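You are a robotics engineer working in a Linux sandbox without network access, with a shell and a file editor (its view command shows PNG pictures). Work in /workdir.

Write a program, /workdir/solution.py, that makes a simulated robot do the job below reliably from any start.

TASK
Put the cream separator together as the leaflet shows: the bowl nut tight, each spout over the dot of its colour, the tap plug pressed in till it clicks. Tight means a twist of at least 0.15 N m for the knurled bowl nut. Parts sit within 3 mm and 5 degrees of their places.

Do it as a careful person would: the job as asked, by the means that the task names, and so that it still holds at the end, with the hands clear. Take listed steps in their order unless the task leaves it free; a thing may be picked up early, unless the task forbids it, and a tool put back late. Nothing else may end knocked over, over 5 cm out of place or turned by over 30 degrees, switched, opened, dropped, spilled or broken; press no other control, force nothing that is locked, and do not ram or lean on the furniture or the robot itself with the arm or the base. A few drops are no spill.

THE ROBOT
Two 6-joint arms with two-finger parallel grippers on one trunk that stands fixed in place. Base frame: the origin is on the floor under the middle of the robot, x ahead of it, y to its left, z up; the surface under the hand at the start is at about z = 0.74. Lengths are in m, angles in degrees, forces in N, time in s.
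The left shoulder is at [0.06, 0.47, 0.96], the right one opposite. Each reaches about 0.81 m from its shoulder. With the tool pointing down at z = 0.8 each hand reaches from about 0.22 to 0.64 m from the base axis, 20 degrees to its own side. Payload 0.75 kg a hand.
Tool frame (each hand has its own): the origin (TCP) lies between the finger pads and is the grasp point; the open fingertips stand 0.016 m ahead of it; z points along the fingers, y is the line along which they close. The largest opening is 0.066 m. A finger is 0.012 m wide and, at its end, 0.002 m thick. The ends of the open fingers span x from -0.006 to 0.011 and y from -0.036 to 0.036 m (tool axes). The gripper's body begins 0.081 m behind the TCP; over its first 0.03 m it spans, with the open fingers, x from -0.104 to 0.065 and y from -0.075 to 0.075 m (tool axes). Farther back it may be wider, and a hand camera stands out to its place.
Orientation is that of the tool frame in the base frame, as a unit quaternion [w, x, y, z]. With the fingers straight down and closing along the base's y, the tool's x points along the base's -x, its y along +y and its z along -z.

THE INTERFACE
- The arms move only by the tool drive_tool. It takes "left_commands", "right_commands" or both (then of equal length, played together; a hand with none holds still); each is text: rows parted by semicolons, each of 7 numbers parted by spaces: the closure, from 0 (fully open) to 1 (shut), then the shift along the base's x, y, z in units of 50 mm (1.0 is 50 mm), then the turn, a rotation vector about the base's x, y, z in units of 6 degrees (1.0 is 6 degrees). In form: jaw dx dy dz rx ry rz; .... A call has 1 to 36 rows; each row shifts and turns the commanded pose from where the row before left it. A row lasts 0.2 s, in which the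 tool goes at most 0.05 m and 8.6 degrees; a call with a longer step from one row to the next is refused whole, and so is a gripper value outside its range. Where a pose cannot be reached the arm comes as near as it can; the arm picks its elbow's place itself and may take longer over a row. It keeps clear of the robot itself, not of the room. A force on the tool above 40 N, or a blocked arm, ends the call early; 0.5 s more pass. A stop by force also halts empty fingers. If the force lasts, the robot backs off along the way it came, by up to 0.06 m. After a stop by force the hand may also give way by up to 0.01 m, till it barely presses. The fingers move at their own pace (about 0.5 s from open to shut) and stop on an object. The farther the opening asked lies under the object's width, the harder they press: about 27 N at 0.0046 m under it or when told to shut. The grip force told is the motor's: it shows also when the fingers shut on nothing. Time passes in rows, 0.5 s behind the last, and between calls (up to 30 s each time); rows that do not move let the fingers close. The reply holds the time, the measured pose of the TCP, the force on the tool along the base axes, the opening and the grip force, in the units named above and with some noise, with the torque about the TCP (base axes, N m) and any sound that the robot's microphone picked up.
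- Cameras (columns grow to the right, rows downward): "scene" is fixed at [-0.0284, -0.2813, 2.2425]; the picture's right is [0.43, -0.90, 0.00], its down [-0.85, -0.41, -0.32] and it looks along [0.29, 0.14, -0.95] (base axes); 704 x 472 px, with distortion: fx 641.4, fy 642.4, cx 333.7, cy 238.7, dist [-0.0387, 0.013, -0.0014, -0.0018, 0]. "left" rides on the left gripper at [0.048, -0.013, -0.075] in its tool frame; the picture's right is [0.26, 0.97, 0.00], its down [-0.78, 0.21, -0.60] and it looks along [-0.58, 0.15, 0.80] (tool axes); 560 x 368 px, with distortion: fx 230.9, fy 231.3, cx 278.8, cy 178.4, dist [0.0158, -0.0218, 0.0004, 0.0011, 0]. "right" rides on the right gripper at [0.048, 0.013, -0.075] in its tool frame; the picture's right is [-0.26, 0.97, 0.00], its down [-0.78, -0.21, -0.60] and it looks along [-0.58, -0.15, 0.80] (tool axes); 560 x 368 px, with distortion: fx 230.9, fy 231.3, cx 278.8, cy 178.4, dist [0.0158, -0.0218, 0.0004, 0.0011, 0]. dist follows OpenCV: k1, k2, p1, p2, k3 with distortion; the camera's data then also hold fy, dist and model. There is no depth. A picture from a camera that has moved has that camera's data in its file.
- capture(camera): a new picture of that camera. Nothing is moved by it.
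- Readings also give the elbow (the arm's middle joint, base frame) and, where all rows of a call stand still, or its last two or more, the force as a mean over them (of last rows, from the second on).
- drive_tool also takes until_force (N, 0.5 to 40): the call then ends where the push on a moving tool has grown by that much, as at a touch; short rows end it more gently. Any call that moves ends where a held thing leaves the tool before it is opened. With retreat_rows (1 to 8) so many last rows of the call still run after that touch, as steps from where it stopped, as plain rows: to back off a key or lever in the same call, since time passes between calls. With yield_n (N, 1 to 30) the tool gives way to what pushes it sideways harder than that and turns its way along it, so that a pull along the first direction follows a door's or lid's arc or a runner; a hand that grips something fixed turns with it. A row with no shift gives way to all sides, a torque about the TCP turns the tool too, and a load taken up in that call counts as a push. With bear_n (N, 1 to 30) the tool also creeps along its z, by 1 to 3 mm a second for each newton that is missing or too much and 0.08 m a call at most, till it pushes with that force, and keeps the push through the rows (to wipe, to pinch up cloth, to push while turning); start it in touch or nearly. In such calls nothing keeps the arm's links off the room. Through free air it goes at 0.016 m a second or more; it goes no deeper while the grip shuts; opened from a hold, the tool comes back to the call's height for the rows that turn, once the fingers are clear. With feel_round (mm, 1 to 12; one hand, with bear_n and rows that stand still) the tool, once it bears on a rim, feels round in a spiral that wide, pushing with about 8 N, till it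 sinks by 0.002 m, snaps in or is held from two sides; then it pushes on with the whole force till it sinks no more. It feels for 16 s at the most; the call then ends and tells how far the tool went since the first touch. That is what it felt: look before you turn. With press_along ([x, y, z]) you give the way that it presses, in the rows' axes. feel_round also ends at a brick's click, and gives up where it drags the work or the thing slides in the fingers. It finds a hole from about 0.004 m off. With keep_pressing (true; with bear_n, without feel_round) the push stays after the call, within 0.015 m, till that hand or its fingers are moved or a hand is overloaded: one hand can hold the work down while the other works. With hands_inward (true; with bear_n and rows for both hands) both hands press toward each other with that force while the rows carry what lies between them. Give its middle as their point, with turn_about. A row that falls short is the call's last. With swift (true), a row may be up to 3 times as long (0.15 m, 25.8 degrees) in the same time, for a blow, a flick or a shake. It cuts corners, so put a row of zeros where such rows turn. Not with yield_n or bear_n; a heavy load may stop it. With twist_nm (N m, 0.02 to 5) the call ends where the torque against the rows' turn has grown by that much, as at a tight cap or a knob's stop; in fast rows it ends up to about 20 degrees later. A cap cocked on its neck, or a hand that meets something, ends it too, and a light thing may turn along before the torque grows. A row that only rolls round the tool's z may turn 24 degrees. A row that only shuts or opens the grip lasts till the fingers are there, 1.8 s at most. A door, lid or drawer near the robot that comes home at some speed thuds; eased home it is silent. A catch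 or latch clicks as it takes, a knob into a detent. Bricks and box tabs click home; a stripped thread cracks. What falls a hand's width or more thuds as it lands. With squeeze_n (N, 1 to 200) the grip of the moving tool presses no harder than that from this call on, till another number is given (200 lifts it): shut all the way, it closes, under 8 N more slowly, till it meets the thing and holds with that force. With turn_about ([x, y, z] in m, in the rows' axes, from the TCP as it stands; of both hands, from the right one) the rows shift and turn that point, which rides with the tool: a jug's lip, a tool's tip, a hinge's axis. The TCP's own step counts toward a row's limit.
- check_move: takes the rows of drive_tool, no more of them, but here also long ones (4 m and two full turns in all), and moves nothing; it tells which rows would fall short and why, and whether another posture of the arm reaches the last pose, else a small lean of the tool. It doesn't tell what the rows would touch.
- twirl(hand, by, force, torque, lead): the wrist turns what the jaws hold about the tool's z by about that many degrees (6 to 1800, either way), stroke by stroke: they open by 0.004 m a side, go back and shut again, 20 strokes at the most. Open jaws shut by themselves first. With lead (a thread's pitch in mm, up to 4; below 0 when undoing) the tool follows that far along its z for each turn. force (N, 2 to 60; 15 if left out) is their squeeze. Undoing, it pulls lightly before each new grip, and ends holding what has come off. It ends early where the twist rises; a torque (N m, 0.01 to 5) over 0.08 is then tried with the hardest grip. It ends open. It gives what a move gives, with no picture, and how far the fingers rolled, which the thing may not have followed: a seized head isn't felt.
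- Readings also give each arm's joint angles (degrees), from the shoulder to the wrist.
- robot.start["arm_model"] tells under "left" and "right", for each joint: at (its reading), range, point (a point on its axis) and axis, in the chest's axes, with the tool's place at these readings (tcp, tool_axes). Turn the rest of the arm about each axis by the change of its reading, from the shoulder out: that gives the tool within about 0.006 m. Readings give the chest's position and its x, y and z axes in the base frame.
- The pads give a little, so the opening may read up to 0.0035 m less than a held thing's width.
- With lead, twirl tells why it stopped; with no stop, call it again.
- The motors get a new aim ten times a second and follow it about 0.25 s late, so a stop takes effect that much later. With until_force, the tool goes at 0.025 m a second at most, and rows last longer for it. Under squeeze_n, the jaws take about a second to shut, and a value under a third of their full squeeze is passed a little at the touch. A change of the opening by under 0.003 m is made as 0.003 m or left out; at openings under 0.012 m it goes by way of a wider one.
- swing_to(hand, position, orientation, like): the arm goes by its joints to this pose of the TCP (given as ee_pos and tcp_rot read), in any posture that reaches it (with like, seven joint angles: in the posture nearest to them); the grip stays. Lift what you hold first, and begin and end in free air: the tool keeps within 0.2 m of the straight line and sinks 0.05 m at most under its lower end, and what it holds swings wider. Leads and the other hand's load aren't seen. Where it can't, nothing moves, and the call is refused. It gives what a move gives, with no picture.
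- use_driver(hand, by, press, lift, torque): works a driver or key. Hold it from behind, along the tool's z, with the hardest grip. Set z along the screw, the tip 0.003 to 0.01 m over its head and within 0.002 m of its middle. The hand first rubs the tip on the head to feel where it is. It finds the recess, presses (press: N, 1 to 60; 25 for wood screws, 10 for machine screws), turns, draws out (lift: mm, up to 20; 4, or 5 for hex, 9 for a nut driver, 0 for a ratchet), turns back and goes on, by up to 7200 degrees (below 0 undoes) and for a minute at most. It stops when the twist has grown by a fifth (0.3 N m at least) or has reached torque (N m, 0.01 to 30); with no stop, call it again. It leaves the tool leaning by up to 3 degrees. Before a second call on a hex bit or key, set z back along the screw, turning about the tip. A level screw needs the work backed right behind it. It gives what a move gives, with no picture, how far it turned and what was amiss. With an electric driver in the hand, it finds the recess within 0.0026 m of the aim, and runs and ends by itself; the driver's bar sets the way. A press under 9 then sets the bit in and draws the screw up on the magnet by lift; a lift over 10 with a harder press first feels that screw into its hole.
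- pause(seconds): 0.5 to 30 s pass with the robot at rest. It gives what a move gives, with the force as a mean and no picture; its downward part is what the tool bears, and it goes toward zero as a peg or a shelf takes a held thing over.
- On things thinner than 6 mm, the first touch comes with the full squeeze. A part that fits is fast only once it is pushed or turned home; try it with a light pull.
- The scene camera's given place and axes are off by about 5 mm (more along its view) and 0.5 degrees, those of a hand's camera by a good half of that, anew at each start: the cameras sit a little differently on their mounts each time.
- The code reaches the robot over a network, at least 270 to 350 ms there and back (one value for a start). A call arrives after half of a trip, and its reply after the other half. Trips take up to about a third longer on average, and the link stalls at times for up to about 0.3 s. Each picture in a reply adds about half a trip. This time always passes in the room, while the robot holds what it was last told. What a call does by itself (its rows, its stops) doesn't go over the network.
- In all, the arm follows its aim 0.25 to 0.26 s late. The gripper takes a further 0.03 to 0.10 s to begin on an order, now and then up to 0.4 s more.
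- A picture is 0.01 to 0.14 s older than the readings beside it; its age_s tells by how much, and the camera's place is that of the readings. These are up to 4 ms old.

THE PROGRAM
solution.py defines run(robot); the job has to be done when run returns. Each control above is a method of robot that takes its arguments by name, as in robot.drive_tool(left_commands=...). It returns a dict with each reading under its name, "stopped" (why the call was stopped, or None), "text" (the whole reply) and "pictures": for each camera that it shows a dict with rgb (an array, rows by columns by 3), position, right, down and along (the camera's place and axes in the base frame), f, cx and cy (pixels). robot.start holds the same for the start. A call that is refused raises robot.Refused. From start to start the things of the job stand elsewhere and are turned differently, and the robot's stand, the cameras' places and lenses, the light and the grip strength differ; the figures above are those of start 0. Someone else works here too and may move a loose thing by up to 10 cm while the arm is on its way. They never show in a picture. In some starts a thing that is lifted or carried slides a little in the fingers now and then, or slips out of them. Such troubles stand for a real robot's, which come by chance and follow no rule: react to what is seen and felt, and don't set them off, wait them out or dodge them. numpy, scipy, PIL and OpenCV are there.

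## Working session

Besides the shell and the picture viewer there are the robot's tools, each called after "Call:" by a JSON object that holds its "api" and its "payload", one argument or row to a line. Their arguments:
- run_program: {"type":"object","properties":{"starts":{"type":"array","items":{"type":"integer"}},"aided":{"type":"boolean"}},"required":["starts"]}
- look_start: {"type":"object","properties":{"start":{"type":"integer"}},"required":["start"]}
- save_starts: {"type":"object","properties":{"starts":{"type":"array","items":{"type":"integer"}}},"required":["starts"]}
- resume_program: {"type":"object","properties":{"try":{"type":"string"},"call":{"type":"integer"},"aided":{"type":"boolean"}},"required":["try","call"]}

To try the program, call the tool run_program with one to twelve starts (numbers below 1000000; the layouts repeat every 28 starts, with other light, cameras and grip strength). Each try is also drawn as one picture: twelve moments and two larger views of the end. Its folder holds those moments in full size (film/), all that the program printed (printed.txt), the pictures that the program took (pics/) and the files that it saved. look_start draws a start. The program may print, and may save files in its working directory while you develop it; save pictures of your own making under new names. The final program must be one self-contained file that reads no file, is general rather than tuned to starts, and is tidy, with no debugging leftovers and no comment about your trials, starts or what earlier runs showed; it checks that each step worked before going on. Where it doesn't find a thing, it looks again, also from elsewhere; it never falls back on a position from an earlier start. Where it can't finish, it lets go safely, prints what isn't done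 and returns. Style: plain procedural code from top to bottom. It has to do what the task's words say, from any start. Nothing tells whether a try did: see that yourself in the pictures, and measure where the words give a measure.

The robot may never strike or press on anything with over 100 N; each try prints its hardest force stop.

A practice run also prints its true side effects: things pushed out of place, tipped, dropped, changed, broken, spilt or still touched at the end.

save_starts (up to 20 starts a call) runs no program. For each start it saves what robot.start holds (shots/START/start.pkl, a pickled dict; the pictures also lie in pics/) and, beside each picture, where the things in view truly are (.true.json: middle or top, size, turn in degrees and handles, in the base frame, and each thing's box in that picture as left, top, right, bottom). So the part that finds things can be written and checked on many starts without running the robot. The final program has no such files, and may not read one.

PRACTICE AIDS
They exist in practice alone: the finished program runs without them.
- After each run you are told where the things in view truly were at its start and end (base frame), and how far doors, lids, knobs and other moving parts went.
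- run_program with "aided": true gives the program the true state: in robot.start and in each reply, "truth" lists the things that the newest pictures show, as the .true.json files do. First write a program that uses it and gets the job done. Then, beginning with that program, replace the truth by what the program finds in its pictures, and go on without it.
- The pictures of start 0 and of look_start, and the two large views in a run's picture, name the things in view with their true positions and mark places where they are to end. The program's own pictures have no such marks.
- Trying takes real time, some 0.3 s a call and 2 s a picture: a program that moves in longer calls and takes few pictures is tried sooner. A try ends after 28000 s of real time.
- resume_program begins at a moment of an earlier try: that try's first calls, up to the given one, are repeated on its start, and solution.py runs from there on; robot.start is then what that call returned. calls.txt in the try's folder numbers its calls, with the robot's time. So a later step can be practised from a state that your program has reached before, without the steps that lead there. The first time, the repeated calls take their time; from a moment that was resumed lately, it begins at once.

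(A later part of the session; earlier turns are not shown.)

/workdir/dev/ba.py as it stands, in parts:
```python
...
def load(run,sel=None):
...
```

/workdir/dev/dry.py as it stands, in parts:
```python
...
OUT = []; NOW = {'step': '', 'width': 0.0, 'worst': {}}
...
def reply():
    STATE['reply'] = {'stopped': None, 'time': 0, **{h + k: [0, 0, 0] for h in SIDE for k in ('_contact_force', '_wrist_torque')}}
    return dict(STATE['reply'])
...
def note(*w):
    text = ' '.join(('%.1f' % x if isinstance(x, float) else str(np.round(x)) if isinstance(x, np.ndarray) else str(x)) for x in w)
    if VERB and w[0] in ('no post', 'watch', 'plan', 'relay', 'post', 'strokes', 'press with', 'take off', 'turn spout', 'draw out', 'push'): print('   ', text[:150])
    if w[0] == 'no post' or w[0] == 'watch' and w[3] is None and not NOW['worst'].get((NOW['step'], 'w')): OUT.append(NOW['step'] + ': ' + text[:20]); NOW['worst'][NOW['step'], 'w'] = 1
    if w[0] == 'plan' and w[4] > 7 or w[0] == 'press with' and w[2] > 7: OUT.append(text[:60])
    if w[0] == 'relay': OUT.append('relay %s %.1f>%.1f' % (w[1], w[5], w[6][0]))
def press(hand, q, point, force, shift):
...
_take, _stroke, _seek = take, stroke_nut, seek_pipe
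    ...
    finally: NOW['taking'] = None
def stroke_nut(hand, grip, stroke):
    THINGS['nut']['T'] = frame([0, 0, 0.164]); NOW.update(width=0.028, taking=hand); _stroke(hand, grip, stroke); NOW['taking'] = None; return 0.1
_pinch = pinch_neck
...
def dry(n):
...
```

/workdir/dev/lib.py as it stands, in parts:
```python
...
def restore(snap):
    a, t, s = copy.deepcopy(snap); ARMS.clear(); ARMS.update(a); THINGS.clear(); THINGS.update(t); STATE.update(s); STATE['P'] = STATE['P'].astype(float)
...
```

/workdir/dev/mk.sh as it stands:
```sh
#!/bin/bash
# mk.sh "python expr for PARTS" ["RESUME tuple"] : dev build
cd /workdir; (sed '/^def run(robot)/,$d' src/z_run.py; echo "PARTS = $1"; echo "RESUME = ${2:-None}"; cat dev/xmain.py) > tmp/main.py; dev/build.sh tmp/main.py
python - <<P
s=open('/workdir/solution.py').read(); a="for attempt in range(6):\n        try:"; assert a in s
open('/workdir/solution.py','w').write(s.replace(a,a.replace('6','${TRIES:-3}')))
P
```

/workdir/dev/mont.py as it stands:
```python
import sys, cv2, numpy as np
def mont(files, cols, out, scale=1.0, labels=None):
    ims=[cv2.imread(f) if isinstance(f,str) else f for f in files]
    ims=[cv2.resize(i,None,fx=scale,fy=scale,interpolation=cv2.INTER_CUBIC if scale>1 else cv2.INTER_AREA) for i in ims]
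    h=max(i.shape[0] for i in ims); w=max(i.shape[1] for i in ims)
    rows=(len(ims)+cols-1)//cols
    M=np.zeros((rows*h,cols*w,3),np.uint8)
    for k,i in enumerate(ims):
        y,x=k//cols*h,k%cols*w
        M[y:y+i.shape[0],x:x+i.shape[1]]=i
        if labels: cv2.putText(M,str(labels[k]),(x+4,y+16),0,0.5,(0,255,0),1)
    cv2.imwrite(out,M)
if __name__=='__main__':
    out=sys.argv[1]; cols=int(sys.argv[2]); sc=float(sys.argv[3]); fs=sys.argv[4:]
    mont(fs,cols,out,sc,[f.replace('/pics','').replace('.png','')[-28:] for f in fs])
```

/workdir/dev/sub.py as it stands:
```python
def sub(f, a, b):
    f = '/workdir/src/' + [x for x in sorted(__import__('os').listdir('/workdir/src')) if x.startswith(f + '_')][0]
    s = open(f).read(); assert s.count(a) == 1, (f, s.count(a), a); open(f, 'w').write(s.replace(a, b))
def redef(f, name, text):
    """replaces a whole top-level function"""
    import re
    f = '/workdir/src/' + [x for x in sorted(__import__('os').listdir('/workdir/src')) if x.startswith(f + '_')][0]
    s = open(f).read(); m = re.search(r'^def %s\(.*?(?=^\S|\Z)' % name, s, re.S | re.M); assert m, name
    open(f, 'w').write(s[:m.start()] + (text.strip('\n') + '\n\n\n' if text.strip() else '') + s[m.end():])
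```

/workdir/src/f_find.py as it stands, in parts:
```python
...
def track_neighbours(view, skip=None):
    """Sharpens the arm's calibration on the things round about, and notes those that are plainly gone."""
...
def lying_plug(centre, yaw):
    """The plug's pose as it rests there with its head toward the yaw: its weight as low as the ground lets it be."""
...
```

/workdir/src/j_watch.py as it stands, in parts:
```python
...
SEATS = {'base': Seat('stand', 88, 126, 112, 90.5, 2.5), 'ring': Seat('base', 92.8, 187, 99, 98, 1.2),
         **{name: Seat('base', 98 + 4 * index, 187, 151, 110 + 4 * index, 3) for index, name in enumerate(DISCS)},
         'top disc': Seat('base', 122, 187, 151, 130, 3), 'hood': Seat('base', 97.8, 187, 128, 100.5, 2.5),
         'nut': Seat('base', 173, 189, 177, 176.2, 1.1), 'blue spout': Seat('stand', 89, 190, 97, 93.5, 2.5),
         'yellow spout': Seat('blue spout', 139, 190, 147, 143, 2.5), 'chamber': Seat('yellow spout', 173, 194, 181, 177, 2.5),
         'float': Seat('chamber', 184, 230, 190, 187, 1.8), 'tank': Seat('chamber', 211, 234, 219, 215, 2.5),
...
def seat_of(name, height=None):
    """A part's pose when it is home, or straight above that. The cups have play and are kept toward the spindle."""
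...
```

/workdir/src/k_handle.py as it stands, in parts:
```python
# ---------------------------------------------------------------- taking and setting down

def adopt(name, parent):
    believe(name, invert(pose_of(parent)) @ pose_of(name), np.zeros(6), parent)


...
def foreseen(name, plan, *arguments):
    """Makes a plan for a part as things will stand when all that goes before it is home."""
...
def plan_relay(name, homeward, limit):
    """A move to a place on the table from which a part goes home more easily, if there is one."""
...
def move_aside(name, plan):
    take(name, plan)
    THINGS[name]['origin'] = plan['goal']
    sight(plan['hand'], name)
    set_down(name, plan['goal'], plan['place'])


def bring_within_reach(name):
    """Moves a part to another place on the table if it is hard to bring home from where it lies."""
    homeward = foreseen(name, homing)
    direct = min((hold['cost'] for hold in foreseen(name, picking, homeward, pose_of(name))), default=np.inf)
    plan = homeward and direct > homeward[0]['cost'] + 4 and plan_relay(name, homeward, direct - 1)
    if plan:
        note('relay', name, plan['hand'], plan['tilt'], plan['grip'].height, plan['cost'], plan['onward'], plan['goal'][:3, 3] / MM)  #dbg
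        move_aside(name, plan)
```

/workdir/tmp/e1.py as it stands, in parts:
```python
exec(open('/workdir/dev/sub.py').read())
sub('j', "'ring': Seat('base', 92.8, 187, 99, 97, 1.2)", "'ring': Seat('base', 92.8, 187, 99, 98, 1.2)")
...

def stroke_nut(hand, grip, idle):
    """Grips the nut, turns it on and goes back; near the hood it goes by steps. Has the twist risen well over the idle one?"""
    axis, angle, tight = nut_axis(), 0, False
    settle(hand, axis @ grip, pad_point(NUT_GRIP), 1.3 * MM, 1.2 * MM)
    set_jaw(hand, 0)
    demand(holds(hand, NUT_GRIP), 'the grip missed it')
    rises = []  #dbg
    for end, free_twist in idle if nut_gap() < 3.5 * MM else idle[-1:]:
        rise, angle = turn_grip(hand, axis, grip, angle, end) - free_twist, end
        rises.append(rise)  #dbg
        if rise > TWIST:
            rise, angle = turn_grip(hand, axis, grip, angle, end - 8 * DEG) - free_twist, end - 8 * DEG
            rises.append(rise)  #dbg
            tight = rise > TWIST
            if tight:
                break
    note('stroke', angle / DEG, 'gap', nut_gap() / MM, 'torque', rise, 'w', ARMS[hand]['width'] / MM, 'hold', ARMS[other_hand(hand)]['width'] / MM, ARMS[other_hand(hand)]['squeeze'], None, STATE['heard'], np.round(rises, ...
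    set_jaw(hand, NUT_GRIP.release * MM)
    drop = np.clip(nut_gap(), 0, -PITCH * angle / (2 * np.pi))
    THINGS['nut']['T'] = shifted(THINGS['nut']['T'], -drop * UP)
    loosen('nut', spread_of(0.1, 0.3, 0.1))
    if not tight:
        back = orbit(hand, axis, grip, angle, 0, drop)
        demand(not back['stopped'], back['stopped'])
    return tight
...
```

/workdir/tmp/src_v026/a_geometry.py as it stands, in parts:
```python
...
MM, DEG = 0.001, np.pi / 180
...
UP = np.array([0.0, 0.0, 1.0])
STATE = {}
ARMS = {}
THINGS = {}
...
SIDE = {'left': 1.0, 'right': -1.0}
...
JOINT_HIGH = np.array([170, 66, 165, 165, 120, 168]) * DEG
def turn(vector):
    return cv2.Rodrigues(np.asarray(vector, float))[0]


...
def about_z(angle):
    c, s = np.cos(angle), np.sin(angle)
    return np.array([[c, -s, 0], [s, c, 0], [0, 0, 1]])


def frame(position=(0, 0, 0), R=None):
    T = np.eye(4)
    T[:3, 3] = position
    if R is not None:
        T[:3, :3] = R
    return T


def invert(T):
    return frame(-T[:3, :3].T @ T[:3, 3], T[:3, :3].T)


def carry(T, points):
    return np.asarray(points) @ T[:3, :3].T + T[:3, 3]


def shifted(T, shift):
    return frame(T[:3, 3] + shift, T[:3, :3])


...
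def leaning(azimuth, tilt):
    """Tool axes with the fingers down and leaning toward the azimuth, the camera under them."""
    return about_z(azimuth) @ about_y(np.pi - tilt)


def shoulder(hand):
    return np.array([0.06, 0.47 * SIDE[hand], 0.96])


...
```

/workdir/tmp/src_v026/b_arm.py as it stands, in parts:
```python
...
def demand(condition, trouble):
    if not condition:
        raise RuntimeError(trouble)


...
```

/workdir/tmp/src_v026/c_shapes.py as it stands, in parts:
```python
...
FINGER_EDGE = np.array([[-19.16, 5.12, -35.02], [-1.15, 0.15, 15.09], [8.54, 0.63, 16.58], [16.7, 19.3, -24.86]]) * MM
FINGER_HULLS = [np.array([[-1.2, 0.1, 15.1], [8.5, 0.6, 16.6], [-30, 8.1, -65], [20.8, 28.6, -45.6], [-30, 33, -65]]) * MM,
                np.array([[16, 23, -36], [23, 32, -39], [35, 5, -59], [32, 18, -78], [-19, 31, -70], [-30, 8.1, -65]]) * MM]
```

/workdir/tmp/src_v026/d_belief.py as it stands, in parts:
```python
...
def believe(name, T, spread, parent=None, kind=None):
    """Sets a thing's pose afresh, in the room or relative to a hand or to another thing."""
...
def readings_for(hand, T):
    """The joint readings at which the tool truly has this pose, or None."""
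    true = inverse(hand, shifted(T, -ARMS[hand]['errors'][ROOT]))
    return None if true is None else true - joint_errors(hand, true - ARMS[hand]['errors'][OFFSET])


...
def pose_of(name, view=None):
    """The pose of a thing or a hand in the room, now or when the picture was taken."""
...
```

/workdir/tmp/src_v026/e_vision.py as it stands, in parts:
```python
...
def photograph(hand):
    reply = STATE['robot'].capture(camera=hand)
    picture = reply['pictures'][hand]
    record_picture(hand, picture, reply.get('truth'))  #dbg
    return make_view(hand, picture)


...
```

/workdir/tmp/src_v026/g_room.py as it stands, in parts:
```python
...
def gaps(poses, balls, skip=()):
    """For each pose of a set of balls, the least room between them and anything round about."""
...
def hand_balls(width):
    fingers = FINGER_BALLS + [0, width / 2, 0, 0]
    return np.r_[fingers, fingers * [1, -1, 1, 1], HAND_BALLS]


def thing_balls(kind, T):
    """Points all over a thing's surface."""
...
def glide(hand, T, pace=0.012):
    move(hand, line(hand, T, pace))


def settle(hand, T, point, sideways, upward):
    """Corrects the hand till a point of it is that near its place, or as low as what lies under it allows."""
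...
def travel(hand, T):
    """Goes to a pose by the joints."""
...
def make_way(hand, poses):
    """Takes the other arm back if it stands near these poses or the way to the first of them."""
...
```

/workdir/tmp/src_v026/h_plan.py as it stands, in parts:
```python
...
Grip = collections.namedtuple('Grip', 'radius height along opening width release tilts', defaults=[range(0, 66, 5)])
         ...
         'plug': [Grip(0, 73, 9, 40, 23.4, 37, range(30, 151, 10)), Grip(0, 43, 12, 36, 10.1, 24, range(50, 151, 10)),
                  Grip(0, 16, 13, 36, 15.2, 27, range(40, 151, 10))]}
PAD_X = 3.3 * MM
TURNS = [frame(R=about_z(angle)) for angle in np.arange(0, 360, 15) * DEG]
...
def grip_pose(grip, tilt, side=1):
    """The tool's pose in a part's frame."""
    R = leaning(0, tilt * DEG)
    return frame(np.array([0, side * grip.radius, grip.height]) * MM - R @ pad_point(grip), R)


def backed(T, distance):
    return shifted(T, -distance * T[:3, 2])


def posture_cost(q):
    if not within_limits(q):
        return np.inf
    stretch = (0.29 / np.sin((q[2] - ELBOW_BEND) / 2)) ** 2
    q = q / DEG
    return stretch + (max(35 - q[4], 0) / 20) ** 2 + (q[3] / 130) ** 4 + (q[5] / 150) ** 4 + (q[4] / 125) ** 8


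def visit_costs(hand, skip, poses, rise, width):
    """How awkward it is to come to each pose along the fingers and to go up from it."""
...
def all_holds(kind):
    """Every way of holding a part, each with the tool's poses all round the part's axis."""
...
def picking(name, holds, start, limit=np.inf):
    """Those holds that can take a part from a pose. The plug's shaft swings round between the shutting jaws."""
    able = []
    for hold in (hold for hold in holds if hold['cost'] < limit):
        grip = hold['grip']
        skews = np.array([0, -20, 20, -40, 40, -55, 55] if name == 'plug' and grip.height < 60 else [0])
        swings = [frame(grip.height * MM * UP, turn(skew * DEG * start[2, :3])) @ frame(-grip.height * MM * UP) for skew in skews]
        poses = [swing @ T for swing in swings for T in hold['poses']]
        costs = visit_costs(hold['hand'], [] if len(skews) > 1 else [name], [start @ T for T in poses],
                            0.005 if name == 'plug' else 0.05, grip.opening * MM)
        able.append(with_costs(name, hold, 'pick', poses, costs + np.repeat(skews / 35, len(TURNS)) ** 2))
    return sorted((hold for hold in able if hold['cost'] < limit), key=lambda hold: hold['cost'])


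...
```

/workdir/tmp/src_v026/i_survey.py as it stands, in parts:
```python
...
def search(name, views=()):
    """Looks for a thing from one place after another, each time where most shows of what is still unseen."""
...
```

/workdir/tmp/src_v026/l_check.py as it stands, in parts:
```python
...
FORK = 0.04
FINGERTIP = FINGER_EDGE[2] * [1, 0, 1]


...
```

View /workdir/tmp/m.png

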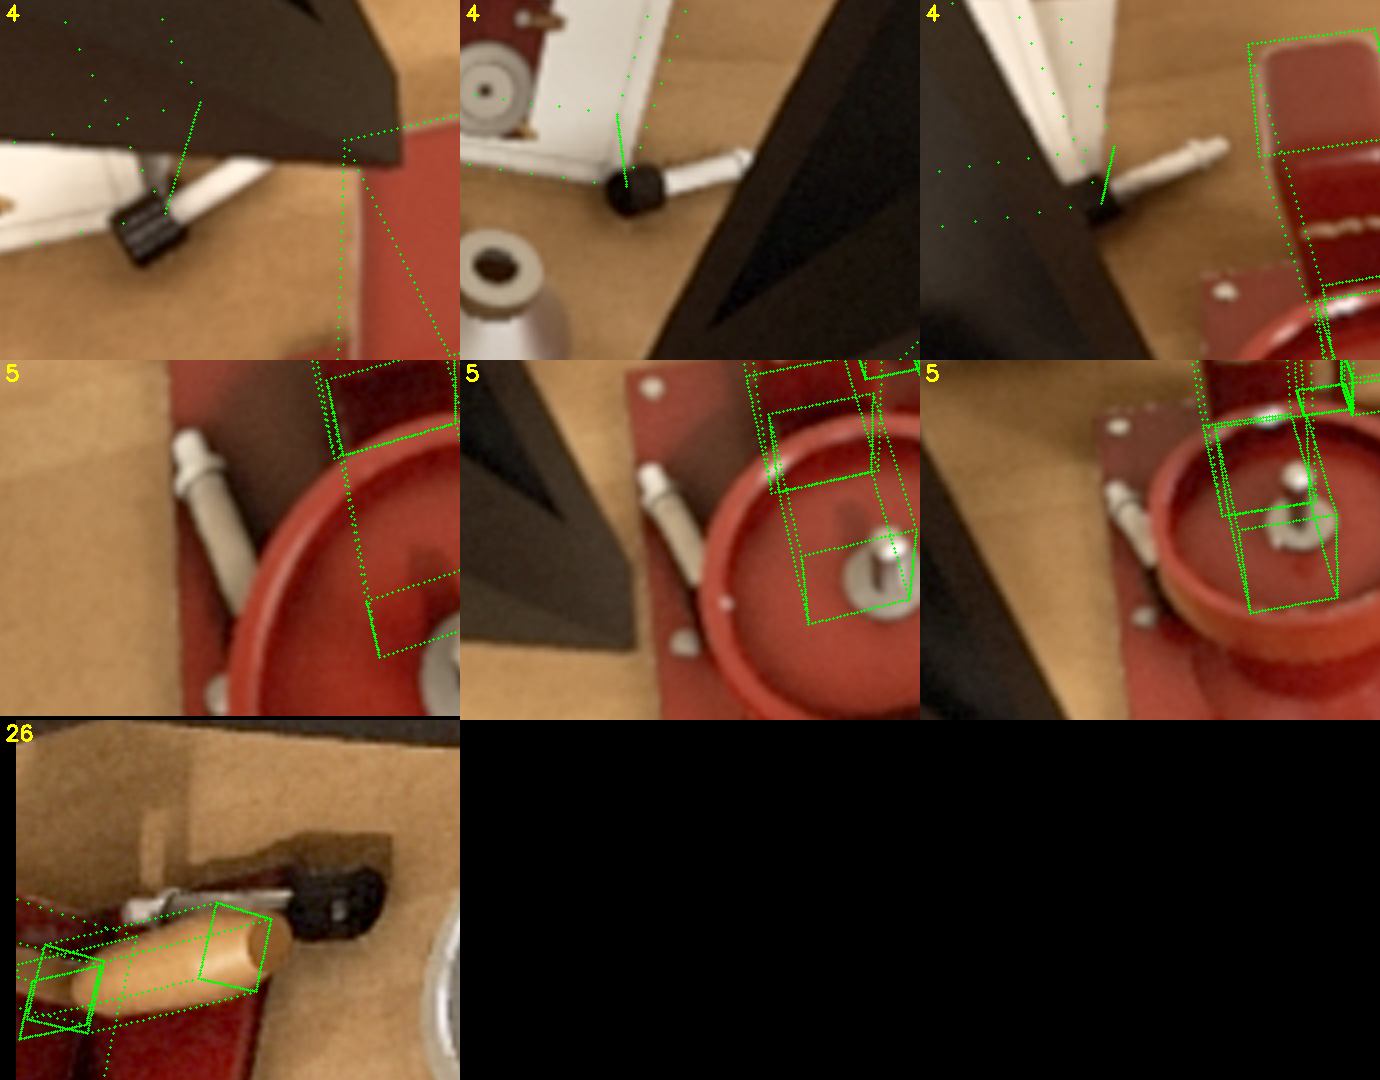

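```bash
cd /workdir; export OMP_NUM_THREADS=1; cat > tmp/e2.py <<'E'
exec(open('/workdir/dev/sub.py').read())
sub('l', "FINGERTIP = FINGER_EDGE[2] * [1, 0, 1]\n", "")
sub('c', "FINGER_HULLS = [", "FINGERTIP = FINGER_EDGE[2] * [1, 0, 1]\nFINGER_HULLS = [")
redef('k', 'bring_within_reach', '''def plan_shove():
    """A push with shut fingertips on one end of the lying plug, after which it is easier to grip."""
    ends, best = carry(pose_of('plug'), np.outer([16, 73], UP) * MM), {'cost': np.inf}
    for end, radius in (0, 7.6 * MM), (1, 13 * MM):
        leans, spot = [], ends[end] - 0.3 * radius * UP
        for hand, tilt, aside, roll in itertools.product(SIDE, range(10, 71, 10), range(-60, 61, 20), TURNS[::2]):
            R = leaning(np.arctan2(*(spot - shoulder(hand))[1::-1]) + aside * DEG, tilt * DEG) @ roll[:3, :3]
            T = frame(spot - R @ [PAD_X, 0, FINGERTIP[2]], R)
            if posture_cost(readings_for(hand, T)) < 8 and gaps([T], hand_balls(0), ['plug'])[0] > -0.015:
                leans.append((hand, T))
        for way in TURNS:
            moved, stops = ends.copy(), np.outer([-radius - 7 * MM, 0, SHOVE - radius], way[:3, 0])
            moved[end] += SHOVE * way[:3, 0]
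            yaw = np.arctan2(*(moved[1] - moved[0])[1::-1])
            goal = lying_plug(moved[end] + (25, -32)[end] * MM * about_z(yaw)[:, 0], yaw)
            freedom = gaps([shifted(goal, 0.03 * UP)], thing_balls('plug', frame()), ['plug'])[0]
            if freedom < 0 or gaps([goal], thing_balls('plug', frame()), ['plug'])[0] < -4 * MM:
                continue
            cost, hand, T = min(((max(visit_costs(hand, ['plug'] * (step > 0), [shifted(T, stop)], 0, 0)[0] for step, stop in enumerate(stops)), hand, T)
                                 for hand, T in leans), key=lambda choice: choice[0], default=(np.inf, None, None))
            if cost < best['cost']:
                cost += min([hold['cost'] for hold in picking('plug', all_holds('plug'), goal, 15)] + [20 - freedom / (5 * MM)])
                note('shove option', end, way[:2, 0], hand, cost, freedom / MM)  #dbg
                best = min(best, {'cost': cost, 'hand': hand, 'poses': [shifted(T, stop) for stop in stops], 'goal': goal}, key=lambda plan: plan['cost'])
    demand('hand' in best, 'no hand reaches the plug')
    return best


def shove_plug():
    """Pushes the plug out of a corner where no grip reaches it, and finds it again."""
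    plan = plan_shove()
    hand, (start, _, end) = plan['hand'], plan['poses']
    note('push', hand, plan['cost'], (end[:3, 3] - start[:3, 3]) / MM, start[:3, 2] * 100)  #dbg
    ARMS[hand]['jaw'] = 1.0
    make_way(hand, [backed(start, 0.05), start, end])
    travel(hand, backed(start, 0.05))
    track_neighbours(photograph(hand), 'plug')
    glide(hand, start, 0.008)
    settle(hand, start, FINGERTIP, 2 * MM, 1.5 * MM)
    believe('plug', plan['goal'], np.zeros(6))
    THINGS['plug']['lost'] = True
    glide(hand, end, 0.003)
    glide(hand, backed(end, 0.05), 0.008)
    demand(search('plug'), 'the plug is nowhere to be seen')


def bring_within_reach(name):
    """Moves a part to another place on the table if it is hard to bring home from where it lies."""
    homeward = foreseen(name, homing)
    for _ in range(4):
        direct = min((hold['cost'] for hold in foreseen(name, picking, homeward, pose_of(name))), default=np.inf)
        plan = homeward and direct > homeward[0]['cost'] + 4 and plan_relay(name, homeward, direct - 1)
        if plan:
            note('relay', name, plan['hand'], plan['tilt'], plan['grip'].height, plan['cost'], plan['onward'], plan['goal'][:3, 3] / MM)  #dbg
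            move_aside(name, plan)
        if plan or direct < np.inf or name != 'plug':
            return
        shove_plug()
''')
sub('k', "# ---------------------------------------------------------------- taking and setting down\n", "# ---------------------------------------------------------------- taking and setting down\n\nSHOVE = 0.04\n\n")
E
python tmp/e2.py; cat > dev/t45.py <<'E'
exec(open('/workdir/dev/lib.py').read())
def note(*w): print(' '.join(('%.1f' % x if isinstance(x, float) else str(np.round(x,1)) if isinstance(x, np.ndarray) else str(x)) for x in w))
for n in sys.argv[1].split(','):
    restore(pickle.load(open('/workdir/tmp/snap_%s.pkl'%n,'rb'))); s=pose_of('stand')[:3,3]
    for name in list(SEATS)[:11]: believe(name,invert(pose_of('stand'))@seat_of(name),np.zeros(6),'stand')
    for k in range(3):
        t=time.time(); P=picking('plug',all_holds('plug'),pose_of('plug'))
        print('==',n,'tip',((pose_of('plug')[:3,3]-s)*1000).round(),'head',((carry(pose_of('plug'),.073*UP)-s)*1000).round(),[(h['hand'][0],h['grip'].height,h['tilt'],round(float(h['cost']),1)) for h in P[:2]],'%.1fs'%(time.time()-t))
        if P: break
        try: p=plan_shove()
        except RuntimeError as e: print(e); break
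        print(p['hand'],p['cost'],p['poses'][0][:3,:3].round(2).T.tolist(),'%.0fs'%(time.time()-t)); THINGS['plug']['T']=p['goal']
E
(python dev/t45.py 4,26 > tmp/o1.txt 2>&1 &  python dev/t45.py 5 > tmp/o2.txt 2>&1; wait); cat tmp/o1.txt tmp/o2.txt
```

```text
== 4 tip [259.  63.   6.] head [223. 126.  12.] [] 0.3s
no hand reaches the plug
== 26 tip [159. -26.  15.] head [149. -98.  12.] [] 0.9s
no hand reaches the plug
== 5 tip [107.  74.  13.] head [40. 46. 19.] [] 1.3s
no hand reaches the plug
```

```bash
cd /workdir; export OMP_NUM_THREADS=1; cat > dev/t46.py <<'E'
exec(open('/workdir/dev/lib.py').read())
for n in sys.argv[1].split(','):
    restore(pickle.load(open('/workdir/tmp/snap_%s.pkl'%n,'rb'))); s=pose_of('stand')[:3,3]; print('==',n,s)
    for name in list(SEATS)[:11]: believe(name,invert(pose_of('stand'))@seat_of(name),np.zeros(6),'stand')
    ends=carry(pose_of('plug'), np.outer([16, 45, 73], UP) * MM)
    for end,radius in (0,7.6*MM),(1,5*MM),(2,13*MM):
        spot=ends[end]-0.3*radius*UP; out=[]
        for hand, tilt, aside, roll in itertools.product(SIDE, range(10, 81, 5), range(-60, 61, 10), range(24)):
            R = leaning(np.arctan2(*(spot - shoulder(hand))[1::-1]) + aside * DEG, tilt * DEG) @ TURNS[roll][:3, :3]
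            T = frame(spot - R @ [PAD_X, 0, FINGERTIP[2]], R)
            c=posture_cost(readings_for(hand, T))
            if c<np.inf: out.append((gaps([T], hand_balls(0), ['plug'])[0],c,hand[0],tilt,aside,roll*15,T))
        print(end,len(out))
        for o in sorted(out,key=lambda o:-o[0])[:3]:
            B=hand_balls(0); rb=[gaps([o[6]],b[None],['plug'])[0] for b in B]
            print('   room %.1f cost %.1f'%(o[0]*1e3,o[1]),o[2:6],(B[np.argmin(rb)]*1e3).round(),((carry(o[6],B[np.argmin(rb),:3])-s)*1e3).round())
E
python dev/t46.py 4,5,26; grep -n "JOINT_LOW\b" src/a_geometry.py; grep -n -A8 "def leaning" src/a_geometry.py
```

```text
== 4 [ 0.4064 -0.1033  0.7401]
0 0
1 0
2 192
   room 7.8 cost 1.5 ('l', 45, 0, 105) [ 1. -1. 14.  2.] [219. 126.   9.]
   room 7.8 cost 1.5 ('l', 45, 0, 255) [ 1.  1. 14.  2.] [222. 129.   9.]
   room 7.5 cost 1.6 ('l', 45, 0, 120) [ 1. -1. 14.  2.] [219. 127.   9.]
== 5 [ 0.4509 -0.1557  0.7401]
0 3659
   room -6.6 cost 1.0 ('r', 25, -60, 330) [ 10. -60. -79.  21.] [ 55.  23. 109.]
   room -7.0 cost 1.0 ('r', 25, -60, 240) [ 10.  60. -79.  21.] [ 0. 66. 78.]
   room -7.0 cost 0.6 ('r', 55, -60, 300) [ 10. -60. -79.  21.] [ 32.  53. 107.]
1 3959
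   room 6.1 cost 3.1 ('l', 50, -10, 120) [ -78.    0. -114.   38.] [-57. 133.  68.]
   room 4.8 cost 2.0 ('l', 50, 0, 30) [ 7. -2. 15.  2.] [64. 60. 14.]
   room 4.8 cost 2.0 ('l', 50, 0, 15) [ 7. -2. 15.  2.] [63. 59. 14.]
2 4122
   room 6.7 cost 1.8 ('l', 50, -10, 225) [ 1.  1. 14.  2.] [39. 50. 15.]
   room 6.0 cost 1.5 ('l', 45, -10, 225) [ 54.  13. -79.  16.] [-22.  69. 102.]
   room 5.0 cost 1.8 ('l', 50, -10, 45) [-21.  15. -43.  14.] [21. 68. 75.]
== 26 [ 0.4539 -0.0513  0.7402]
0 1852
   room -10.0 cost 1.3 ('r', 35, 40, 315) [-15.  10. -27.   9.] [132. -56.  51.]
   room -10.6 cost 0.7 ('r', 45, 40, 60) [ 17. -18. -43.  16.] [139. -97.  38.]
   room -11.0 cost 1.1 ('r', 35, 40, 150) [ 13. -14. -27.  12.] [134. -60.  49.]
1 2459
   room -3.0 cost 1.0 ('r', 45, 50, 210) [-15. -10. -27.   9.] [ 130. -106.   35.]
   room -4.8 cost 1.3 ('r', 35, 50, 195) [ 13. -14. -27.  12.] [140. -83.  55.]
   room -5.1 cost 1.2 ('r', 40, 50, 210) [-15. -10. -27.   9.] [ 131. -104.   38.]
2 3000
   room 6.1 cost 2.4 ('r', 30, 60, 240) [ -9.  -7. -12.   7.] [ 135. -112.   33.]
   room 5.0 cost 2.0 ('r', 35, 60, 240) [-10.  36. -79.  21.] [ 157. -184.   65.]
   room 4.2 cost 1.6 ('r', 35, 60, 225) [ 13. -14. -27.  12.] [ 147. -109.   53.]
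20:JOINT_LOW = np.array([-170, -95, 24, -165, 12, -168]) * DEG
82:def leaning(azimuth, tilt):
83-    """Tool axes with the fingers down and leaning toward the azimuth, the camera under them."""
84-    return about_z(azimuth) @ about_y(np.pi - tilt)
85-
86-
87-def shoulder(hand):
88-    return np.array([0.06, 0.47 * SIDE[hand], 0.96])
89-
90-
```

```bash
cd /workdir; export OMP_NUM_THREADS=1; cat > tmp/e3.py <<'E'
exec(open('/workdir/dev/sub.py').read())
redef('k', 'plan_shove', '''def plan_shove():
    """A push with shut fingertips on the collar or the head of the lying plug, after which it is easier to grip."""
    ends, best = carry(pose_of('plug'), np.outer([16, 73], UP) * MM), {'cost': np.inf}
    balls = thing_balls('plug', frame())
    for end, radius in (0, 7.6 * MM), (1, 12 * MM):
        leans, spot = [], ends[end] - 0.3 * radius * UP
        for hand, tilt, aside, roll in itertools.product(SIDE, range(10, 61, 10), range(-60, 61, 15), TURNS):
            R = leaning(np.arctan2(*(spot - shoulder(hand))[1::-1]) + aside * DEG, tilt * DEG) @ roll[:3, :3]
            T = frame(spot - R @ [PAD_X, 0, FINGERTIP[2]], R)
            if posture_cost(readings_for(hand, T)) < 8 and gaps([T], hand_balls(0), ['plug'])[0] > -2 * MM:
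                leans.append((hand, T))
        for way, length, aside in itertools.product(TURNS, (0.035, 0.06), (0, -0.9 * radius, 0.9 * radius)):
            moved, stops = ends.copy(), [way[:3, :3] @ [along, aside, 0] for along in (-radius - 8 * MM, 0, length - radius)]
            moved[end] += length * way[:3, 0]
            yaw = np.arctan2(*(moved[1] - moved[0])[1::-1])
            goal = lying_plug(moved[end] + (25, -32)[end] * MM * about_z(yaw)[:, 0], yaw)
            by_shoulder = end and way[:3, 0] @ pose_of('plug')[:3, 2] > 0.95
            if bool(aside) != by_shoulder or gaps([goal], balls, ['plug'])[0] < -4 * MM:
                continue
            cost, hand, T = min(((max(visit_costs(hand, ['plug'] * (step > 0), [shifted(T, stop)], 0, 0)[0] for step, stop in enumerate(stops)), hand, T)
                                 for hand, T in leans), key=lambda choice: choice[0], default=(np.inf, None, None))
            if cost < best['cost']:
                freedom = gaps([shifted(goal, 0.03 * UP)], balls, ['plug'])[0]
                cost += min([hold['cost'] for hold in picking('plug', all_holds('plug'), goal, 15)] + [20 - freedom / (5 * MM)])
                note('shove option', end, way[:2, 0], length, hand, cost, freedom / MM)  #dbg
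                best = min(best, {'cost': cost, 'hand': hand, 'poses': [shifted(T, stop) for stop in stops], 'goal': goal}, key=lambda plan: plan['cost'])
    demand('hand' in best, 'no hand reaches the plug')
    return best
''')
sub('k', "SHOVE = 0.04\n\n", "")
E
python tmp/e3.py; (python dev/t45.py 4,26 > tmp/o1.txt 2>&1 &  python dev/t45.py 5 > tmp/o2.txt 2>&1; wait); cat tmp/o1.txt tmp/o2.txt
```

```text
== 4 tip [259.  63.   6.] head [223. 126.  12.] [] 0.3s
no hand reaches the plug
== 26 tip [159. -26.  15.] head [149. -98.  12.] [] 1.0s
shove option 1 [1. 0.] 0.0 right 22.5 7.8
shove option 1 [-1.  0.] 0.0 right 5.2 -8.0
shove option 1 [-1.  0.] 0.1 right 5.7 -10.1
right 5.211883432610177 [[-0.04, 0.87, 0.48], [0.99, -0.02, 0.13], [0.12, 0.48, -0.87]] 13s
== 26 tip [158. -40.  15.] head [114. -98.  12.] [('r', 73, -70, 1.2), ('r', 73, -80, 1.6)] 1.1s
== 5 tip [107.  74.  13.] head [40. 46. 19.] [] 1.4s
shove option 1 [0.7 0.7] 0.0 left 17.8 29.4
shove option 1 [0.7 0.7] 0.1 left 24.1 -2.1
left 17.766932881871593 [[-0.26, -0.7, 0.66], [-0.92, -0.02, -0.38], [0.28, -0.71, -0.64]] 9s
== 5 tip [137.  63.  13.] head [65. 71. 19.] [] 1.2s
shove option 1 [0.9 0.5] 0.0 left 19.5 13.1
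shove option 1 [0.7 0.7] 0.0 left 19.1 18.5
shove option 1 [0.7 0.7] 0.1 left 7.4 18.9
shove option 1 [-1.  0.] 0.0 left 6.3 22.6
shove option 1 [-0.9 -0.5] 0.0 left 19.6 12.6
shove option 1 [-0.7 -0.7] 0.0 left 19.9 10.6
shove option 1 [-0.5 -0.9] 0.0 left 21.5 6.6
left 6.298744621089764 [[-0.02, 0.67, -0.74], [0.95, 0.25, 0.2], [0.32, -0.7, -0.64]] 20s
== 5 tip [102.  66.  13.] head [30. 71. 19.] [('l', 73, -70, 4.2), ('l', 43, -50, 4.4)] 1.5s
```

```bash
cd /workdir; export OMP_NUM_THREADS=1; cat > dev/t47.py <<'E'
exec(open('/workdir/dev/lib.py').read())
restore(pickle.load(open('/workdir/tmp/snap_4.pkl','rb'))); start=pose_of('plug'); s=pose_of('stand')[:3,3]
for name in list(SEATS)[:11]: believe(name,invert(pose_of('stand'))@seat_of(name),np.zeros(6),'stand')
T=invert(STATE['leaflet'][0][0]); print('leaflet corner',((carry(T,STATE['leaflet'][0][1]*[-1,-1,-1])-s)*1e3).round(), start[:3,2])
out=[]
for along,opening,skew,tilt,k in itertools.product((9,13),(32,40),(0,10,20,30,-10,-20,-30),range(-150,151,10),range(24)):
    g=Grip(0,73,along,opening,23.4,37)
    sw=frame(g.height*MM*UP,turn(skew*DEG*start[2,:3]))@frame(-g.height*MM*UP)
    W=start@sw@TURNS[k]@grip_pose(g,tilt)
    if W[2,2]>0: continue
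    q=readings_for('left',W); c=posture_cost(q)
    if c<np.inf:
        B=hand_balls(opening*MM); st=[W,backed(W,.02),backed(W,.05)]; r=gaps(st,B,['plug']); rb=[gaps([st[r.argmin()]],b[None],['plug'])[0] for b in B]
        out.append((r.min()*1e3,c,along,opening,skew,tilt,round(np.arccos(-W[2,2])/DEG),round(np.arcsin(W[2,1])/DEG),(q/DEG).round().tolist(),(B[np.argmin(rb)]*1e3).round().tolist()))
for o in sorted(out,key=lambda o:-o[0])[:12]: print('room %.1f c %.1f'%o[:2],o[2:])
print(len(out))
# reach at table level
for q5lo in (12,0):
  for el in (24,16):
    best=0
    for d in np.arange(0.66,0.82,0.002):
        for tilt in range(30,80,2):
            p=shoulder('left')*[1,1,0]+[d*np.cos(-.66),d*np.sin(-.66),0.752]; R=leaning(-.66,tilt*DEG)
            q=readings_for('left',frame(p-R@[PAD_X,0,.013],R))
            if q is not None and q[2]>el*DEG and q[4]>q5lo*DEG and abs(q[3])<1.5 and q[1]<JOINT_HIGH[1]: best=(round(d,3),tilt,(q/DEG).round())
    print(q5lo,el,best)
print(np.linalg.norm((carry(start,.073*UP)-shoulder('left'))[:2]), JOINT_HIGH/DEG)
E
python dev/t47.py; cat shots/4/pics/*right*.true.json | python -c "
import sys,json
d=json.load(sys.stdin); d=d['things'] if isinstance(d,dict) else d
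print([t['name'] for t in d])"; cat shots/4/pics/*scene*.true.json | python -c "
import sys,json
d=json.load(sys.stdin); d=d['things'] if isinstance(d,dict) else d
print([t['name'] for t in d]); print([t for t in d if 'leaf' in t['name'] or 'plug' in t['name']])"
```

```text
leaflet corner [236. 123.   0.] [-0.4982  0.8629  0.0849]
room 1.2 c 1.9 (13, 32, 20, -30, 56, -15, [-34.0, 65.0, 56.0, -78.0, 14.0, 63.0], [1.0, 17.0, 14.0, 2.0])
room 0.5 c 2.6 (13, 32, 10, 40, 52, -30, [-41.0, 66.0, 53.0, 50.0, 18.0, 156.0], [1.0, 17.0, 14.0, 2.0])
room 0.4 c 2.0 (13, 32, -10, 40, 52, -30, [-35.0, 65.0, 54.0, -43.0, 14.0, -96.0], [1.0, -17.0, 14.0, 2.0])
room -0.1 c 1.7 (13, 32, 10, -30, 55, 0, [-34.0, 66.0, 55.0, -69.0, 15.0, 73.0], [1.0, 17.0, 14.0, 2.0])
room -0.3 c 3.0 (13, 32, 10, 40, 47, -15, [-38.0, 66.0, 51.0, 3.0, 18.0, -168.0], [7.0, -18.0, 15.0, 2.0])
room -1.2 c 1.8 (13, 32, -10, -40, 52, 30, [-35.0, 65.0, 54.0, -39.0, 14.0, 79.0], [7.0, -18.0, 15.0, 2.0])
room -1.4 c 1.8 (13, 32, 0, -30, 56, 15, [-33.0, 66.0, 56.0, -77.0, 16.0, 100.0], [7.0, 18.0, 15.0, 2.0])
room -1.4 c 1.9 (13, 40, 20, -30, 56, -15, [-34.0, 65.0, 56.0, -78.0, 14.0, 63.0], [1.0, 21.0, 14.0, 2.0])
room -1.5 c 2.6 (13, 40, 10, 40, 52, -30, [-41.0, 66.0, 53.0, 50.0, 18.0, 156.0], [1.0, 21.0, 14.0, 2.0])
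room -1.9 c 2.4 (13, 32, 30, -30, 60, -30, [-34.0, 65.0, 59.0, -110.0, 12.0, 77.0], [17.0, 34.0, -43.0, 16.0])
room -2.3 c 2.2 (13, 32, -30, 60, 49, -45, [-38.0, 65.0, 53.0, 7.0, 14.0, -125.0], [1.0, 17.0, 14.0, 2.0])
room -2.4 c 2.0 (13, 40, -10, 40, 52, -30, [-35.0, 65.0, 54.0, -43.0, 14.0, -96.0], [1.0, -21.0, 14.0, 2.0])
66
12 24 (np.float64(0.726), 50, array([-37.,  66.,  51.,  -1.,  15.,  -3.]))
12 16 (np.float64(0.726), 50, array([-37.,  66.,  51.,  -1.,  15.,  -3.]))
0 24 (np.float64(0.73), 56, array([-37.,  66.,  55.,  -0.,   5.,  -4.]))
0 16 (np.float64(0.73), 56, array([-37.,  66.,  55.,  -0.,   5.,  -4.]))
0.723866066396464 [170.  66. 165. 165. 120. 168.]
['bowl base', 'sealing ring', 'cone disc', 'cone disc', 'cone disc', 'cone disc', 'cone disc', 'cone disc', 'brass top disc', 'bowl hood', 'skim milk spout', 'cream spout', 'float chamber', 'milk float', 'milk tank', 'knurled bowl nut']
['bowl base', 'sealing ring', 'cone disc', 'cone disc', 'cone disc', 'cone disc', 'cone disc', 'cone disc', 'brass top disc', 'bowl hood', 'skim milk spout', 'cream spout', 'float chamber', 'milk float', 'milk tank', 'knurled bowl nut']
[]
```

```bash
cd /workdir; export OMP_NUM_THREADS=1; python - <<'E'
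import pickle
s=pickle.load(open('shots/4/start.pkl','rb'))
m=s['arm_model']['left']
for j in (m['joints'] if 'joints' in m else m): print(j if not isinstance(j,str) else (j,m[j]))
E
sed -n 10,26p src/a_geometry.py; python - <<'E'
import pickle,glob,numpy as np
hi=0
for d in sorted(glob.glob('/workdir/runs/02[3-6]*')):
    L=pickle.load(open(d+'/log.pkl','rb'))
    m=max(max(e[1][h+'_joint angles'][1] for h in ('left','right')) for e in L if e[0]=='reply'); print(d[14:],m,end='; ')
E
```

```text
('at', [49.21, -0.15, 0.0, 82.41, 0.01, 98.25, 49.13])
('range', [[-175.0, 175.0], [-104.0, 70.0], [0.0, 0.0], [2.0, 178.0], [-175.0, 175.0], [-105.0, 126.0], [-175.0, 175.0]])
('point', [[0.06, 0.47, -0.048], [0.06, 0.47, 0.0], [0.06, 0.47, 0.0], [0.0984, 0.4255, 0.3002], [0.2278, 0.2755, 0.3271], [0.2926, 0.2005, 0.3406], [0.292, 0.2012, 0.2359]])
('axis', [[0.0, 0.0, -1.0], [0.7571, 0.6533, 0.0], [0.0, 0.0, 0.0], [0.7571, 0.6533, 0.0], [-0.6473, 0.7502, -0.1348], [0.7571, 0.6533, -0.0001], [0.0058, -0.0066, 1.0]])
('slides', [False, False, False, False, False, False, False])
('tcp', [0.2915, 0.2018, 0.1409])
('tool_axes', [[-1.0, 0.0006, 0.005], [0.0006, 1.0, 0.0066], [-0.005, 0.0066, -1.0]])
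TABLE = 0.74
UP = np.array([0.0, 0.0, 1.0])
STATE = {}
ARMS = {}
THINGS = {}

# ---------------------------------------------------------------- geometry

UPPER_ARM, FOREARM, WRIST, ELBOW_BEND = 0.3059, 0.300, 0.1997, 11.2 * DEG
SIDE = {'left': 1.0, 'right': -1.0}
JOINT_LOW = np.array([-170, -95, 24, -165, 12, -168]) * DEG
JOINT_HIGH = np.array([170, 66, 165, 165, 120, 168]) * DEG


def turn(vector):
    return cv2.Rodrigues(np.asarray(vector, float))[0]

023_start10 50.3; 023_start2 59.5; 023_start24 55.1; 023_start27 35.4; 023_start3 50.6; 023_start6 48.8; 024_start1 44.0; 024_start2 59.7; 024_start20 62.6; 024_start21 44.0; 024_start22 47.8; 024_start6 48.7; 025_start12 61.6; 025_start20 52.3; 025_start27 59.3; 025_start3 58.7; 025_start5 64.3; 025_start8 45.4; 026_start14 60.1; 026_start18 59.7; 026_start2 60.2; 026_start20 52.8; 026_start27 53.9; 026_start8 46.0; 
```

```bash
cd /workdir; export OMP_NUM_THREADS=1; cat > tmp/e4.py <<'E'
exec(open('/workdir/dev/sub.py').read())
sub('a', "[170, 66, 165", "[170, 68.5, 165")
sub('h', "Grip(0, 16, 13, 36, 15.2, 27, range(40, 151, 10))]", "Grip(0, 16, 13, 36, 15.2, 27, range(40, 151, 10)), Grip(0, 73, 12.5, 35, 23.4, 35, range(20, 151, 10))]")
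sub('h', "skews = np.array([0, -20, 20, -40, 40, -55, 55] if name == 'plug' and grip.height < 60 else [0])", "skews = np.array([0] if name != 'plug' else [0, -20, 20, -40, 40, -55, 55] if grip.height < 60 else [0, -15, 15])")
sub('h', "[] if len(skews) > 1 else [name]", "[] if len(skews) > 3 else [name]")
sub('h', "The plug's shaft swings round", "The plug swings round")
E
python tmp/e4.py; python - <<'E'
s=open('/workdir/dev/dry.py').read()
s=s.replace("""def stroke_nut(hand, grip, stroke):
    THINGS['nut']['T'] = frame([0, 0, 0.164]); NOW.update(width=0.028, taking=hand); _stroke(hand, grip, stroke); NOW['taking'] = None; return 0.1""","""def stroke_nut(hand, grip, idle):
    THINGS['nut']['T'] = frame([0, 0, 0.164]); NOW.update(width=0.028, taking=hand); _stroke(hand, grip, idle); NOW['taking'] = None; return True""")
s=s.replace("if w[0] == 'relay':","if w[0] == 'push': OUT.append(text[:30])\n    if w[0] == 'relay':")
s=s.replace("{h + k: [0, 0, 0] for","{h + k: np.zeros(3) for")
open('/workdir/dev/dry.py','w').write(s)
E
(python dev/dry.py 4,26,8 cups > tmp/o1.txt 2>&1 &  (python dev/dry.py 5,24,13 cups; python dev/dry.py 2 nut) > tmp/o2.txt 2>&1; wait); cat tmp/o1.txt tmp/o2.txt
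```

```text
4 (172 calls 41s) relay plug 9.1>1.9
26 (151 calls 28s) 
8 (175 calls 55s) relay plug 2.1>1.0 | relay float 1.4>3.5
5 (179 calls 65s) push left 6.7 [30. 30.  0.] [  | bring plug w: SEARCH plug | relay plug 4.7>3.5 | relay float 1.0>0.7
24 (167 calls 53s) relay plug 4.9>0.9
13 (169 calls 76s) bring plug w: FAIL no hand reaches the plug in lay_out_plug>bring_within_reach>shove_plug>plan_shove | relay plug 7.7>0.9
2 (122 calls 10s) tighten nut: r stroke_nut>orbit room 13 apart -0
```

```bash
cd /workdir; export OMP_NUM_THREADS=1; cat > tmp/e5.py <<'E'
exec(open('/workdir/dev/sub.py').read())
sub('k', """    demand('hand' in best, 'no hand reaches the plug')
    return best
""", """    return 'hand' in best and best
""")
sub('k', """def shove_plug():
    \"\"\"Pushes the plug out of a corner where no grip reaches it, and finds it again.\"\"\"
    plan = plan_shove()
""", """def shove_plug(plan):
    \"\"\"Pushes the plug out of a corner where no grip reaches it, and finds it again.\"\"\"
""")
sub('k', """        if plan or direct < np.inf or name != 'plug':
            return
        shove_plug()
""", """        shove = not plan and direct == np.inf and name == 'plug' and plan_shove()
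        if not shove:
            return
        shove_plug(shove)
""")
E
python tmp/e5.py; (python dev/dry.py 13 cups > tmp/o1.txt 2>&1 &  (python dev/dry.py 5 cups v | grep -v -E 'watch|post' ) > tmp/o2.txt 2>&1; wait); cat tmp/o1.txt tmp/o2.txt; TRIES=3 dev/mk.sh "['base','ring','hood','nut','blue spout','yellow spout','chamber','float','tank','plug']"; python -m pyflakes solution.py 2>&1 | head
```

```text
13 (169 calls 71s) relay plug 7.7>0.9
bring the plug within reach
    push left 6.7 [30. 30.  0.] [ 28. -71. -64.]
    relay plug left -50 73 4.7 (np.float64(3.5350786130093437), 'r', 50) [571.  60. 746.]
fit the blue spout
    plan blue spout right 15 2.2
set the spouts over their dots
fit the yellow spout
    plan yellow spout right 15 1.3
set the spouts over their dots
fit the chamber
    plan chamber right 25 0.4
fit the float
    relay float left 25 21 1.0 (np.float64(0.703058746860632), 'r', 20) [310. -80. 740.]
    plan float right 20 0.7
fit the tank
    plan tank right 25 0.5
fit the plug
    plan plug right 50 3.5
press in the plug
    press with right 0.7 20.0
set the spouts over their dots
5 (179 calls 63s) push left 6.7 [30. 30.  0.] [  | bring plug w: SEARCH plug | relay plug 4.7>3.5 | relay float 1.0>0.7
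python3.13: No module named pyflakes
```

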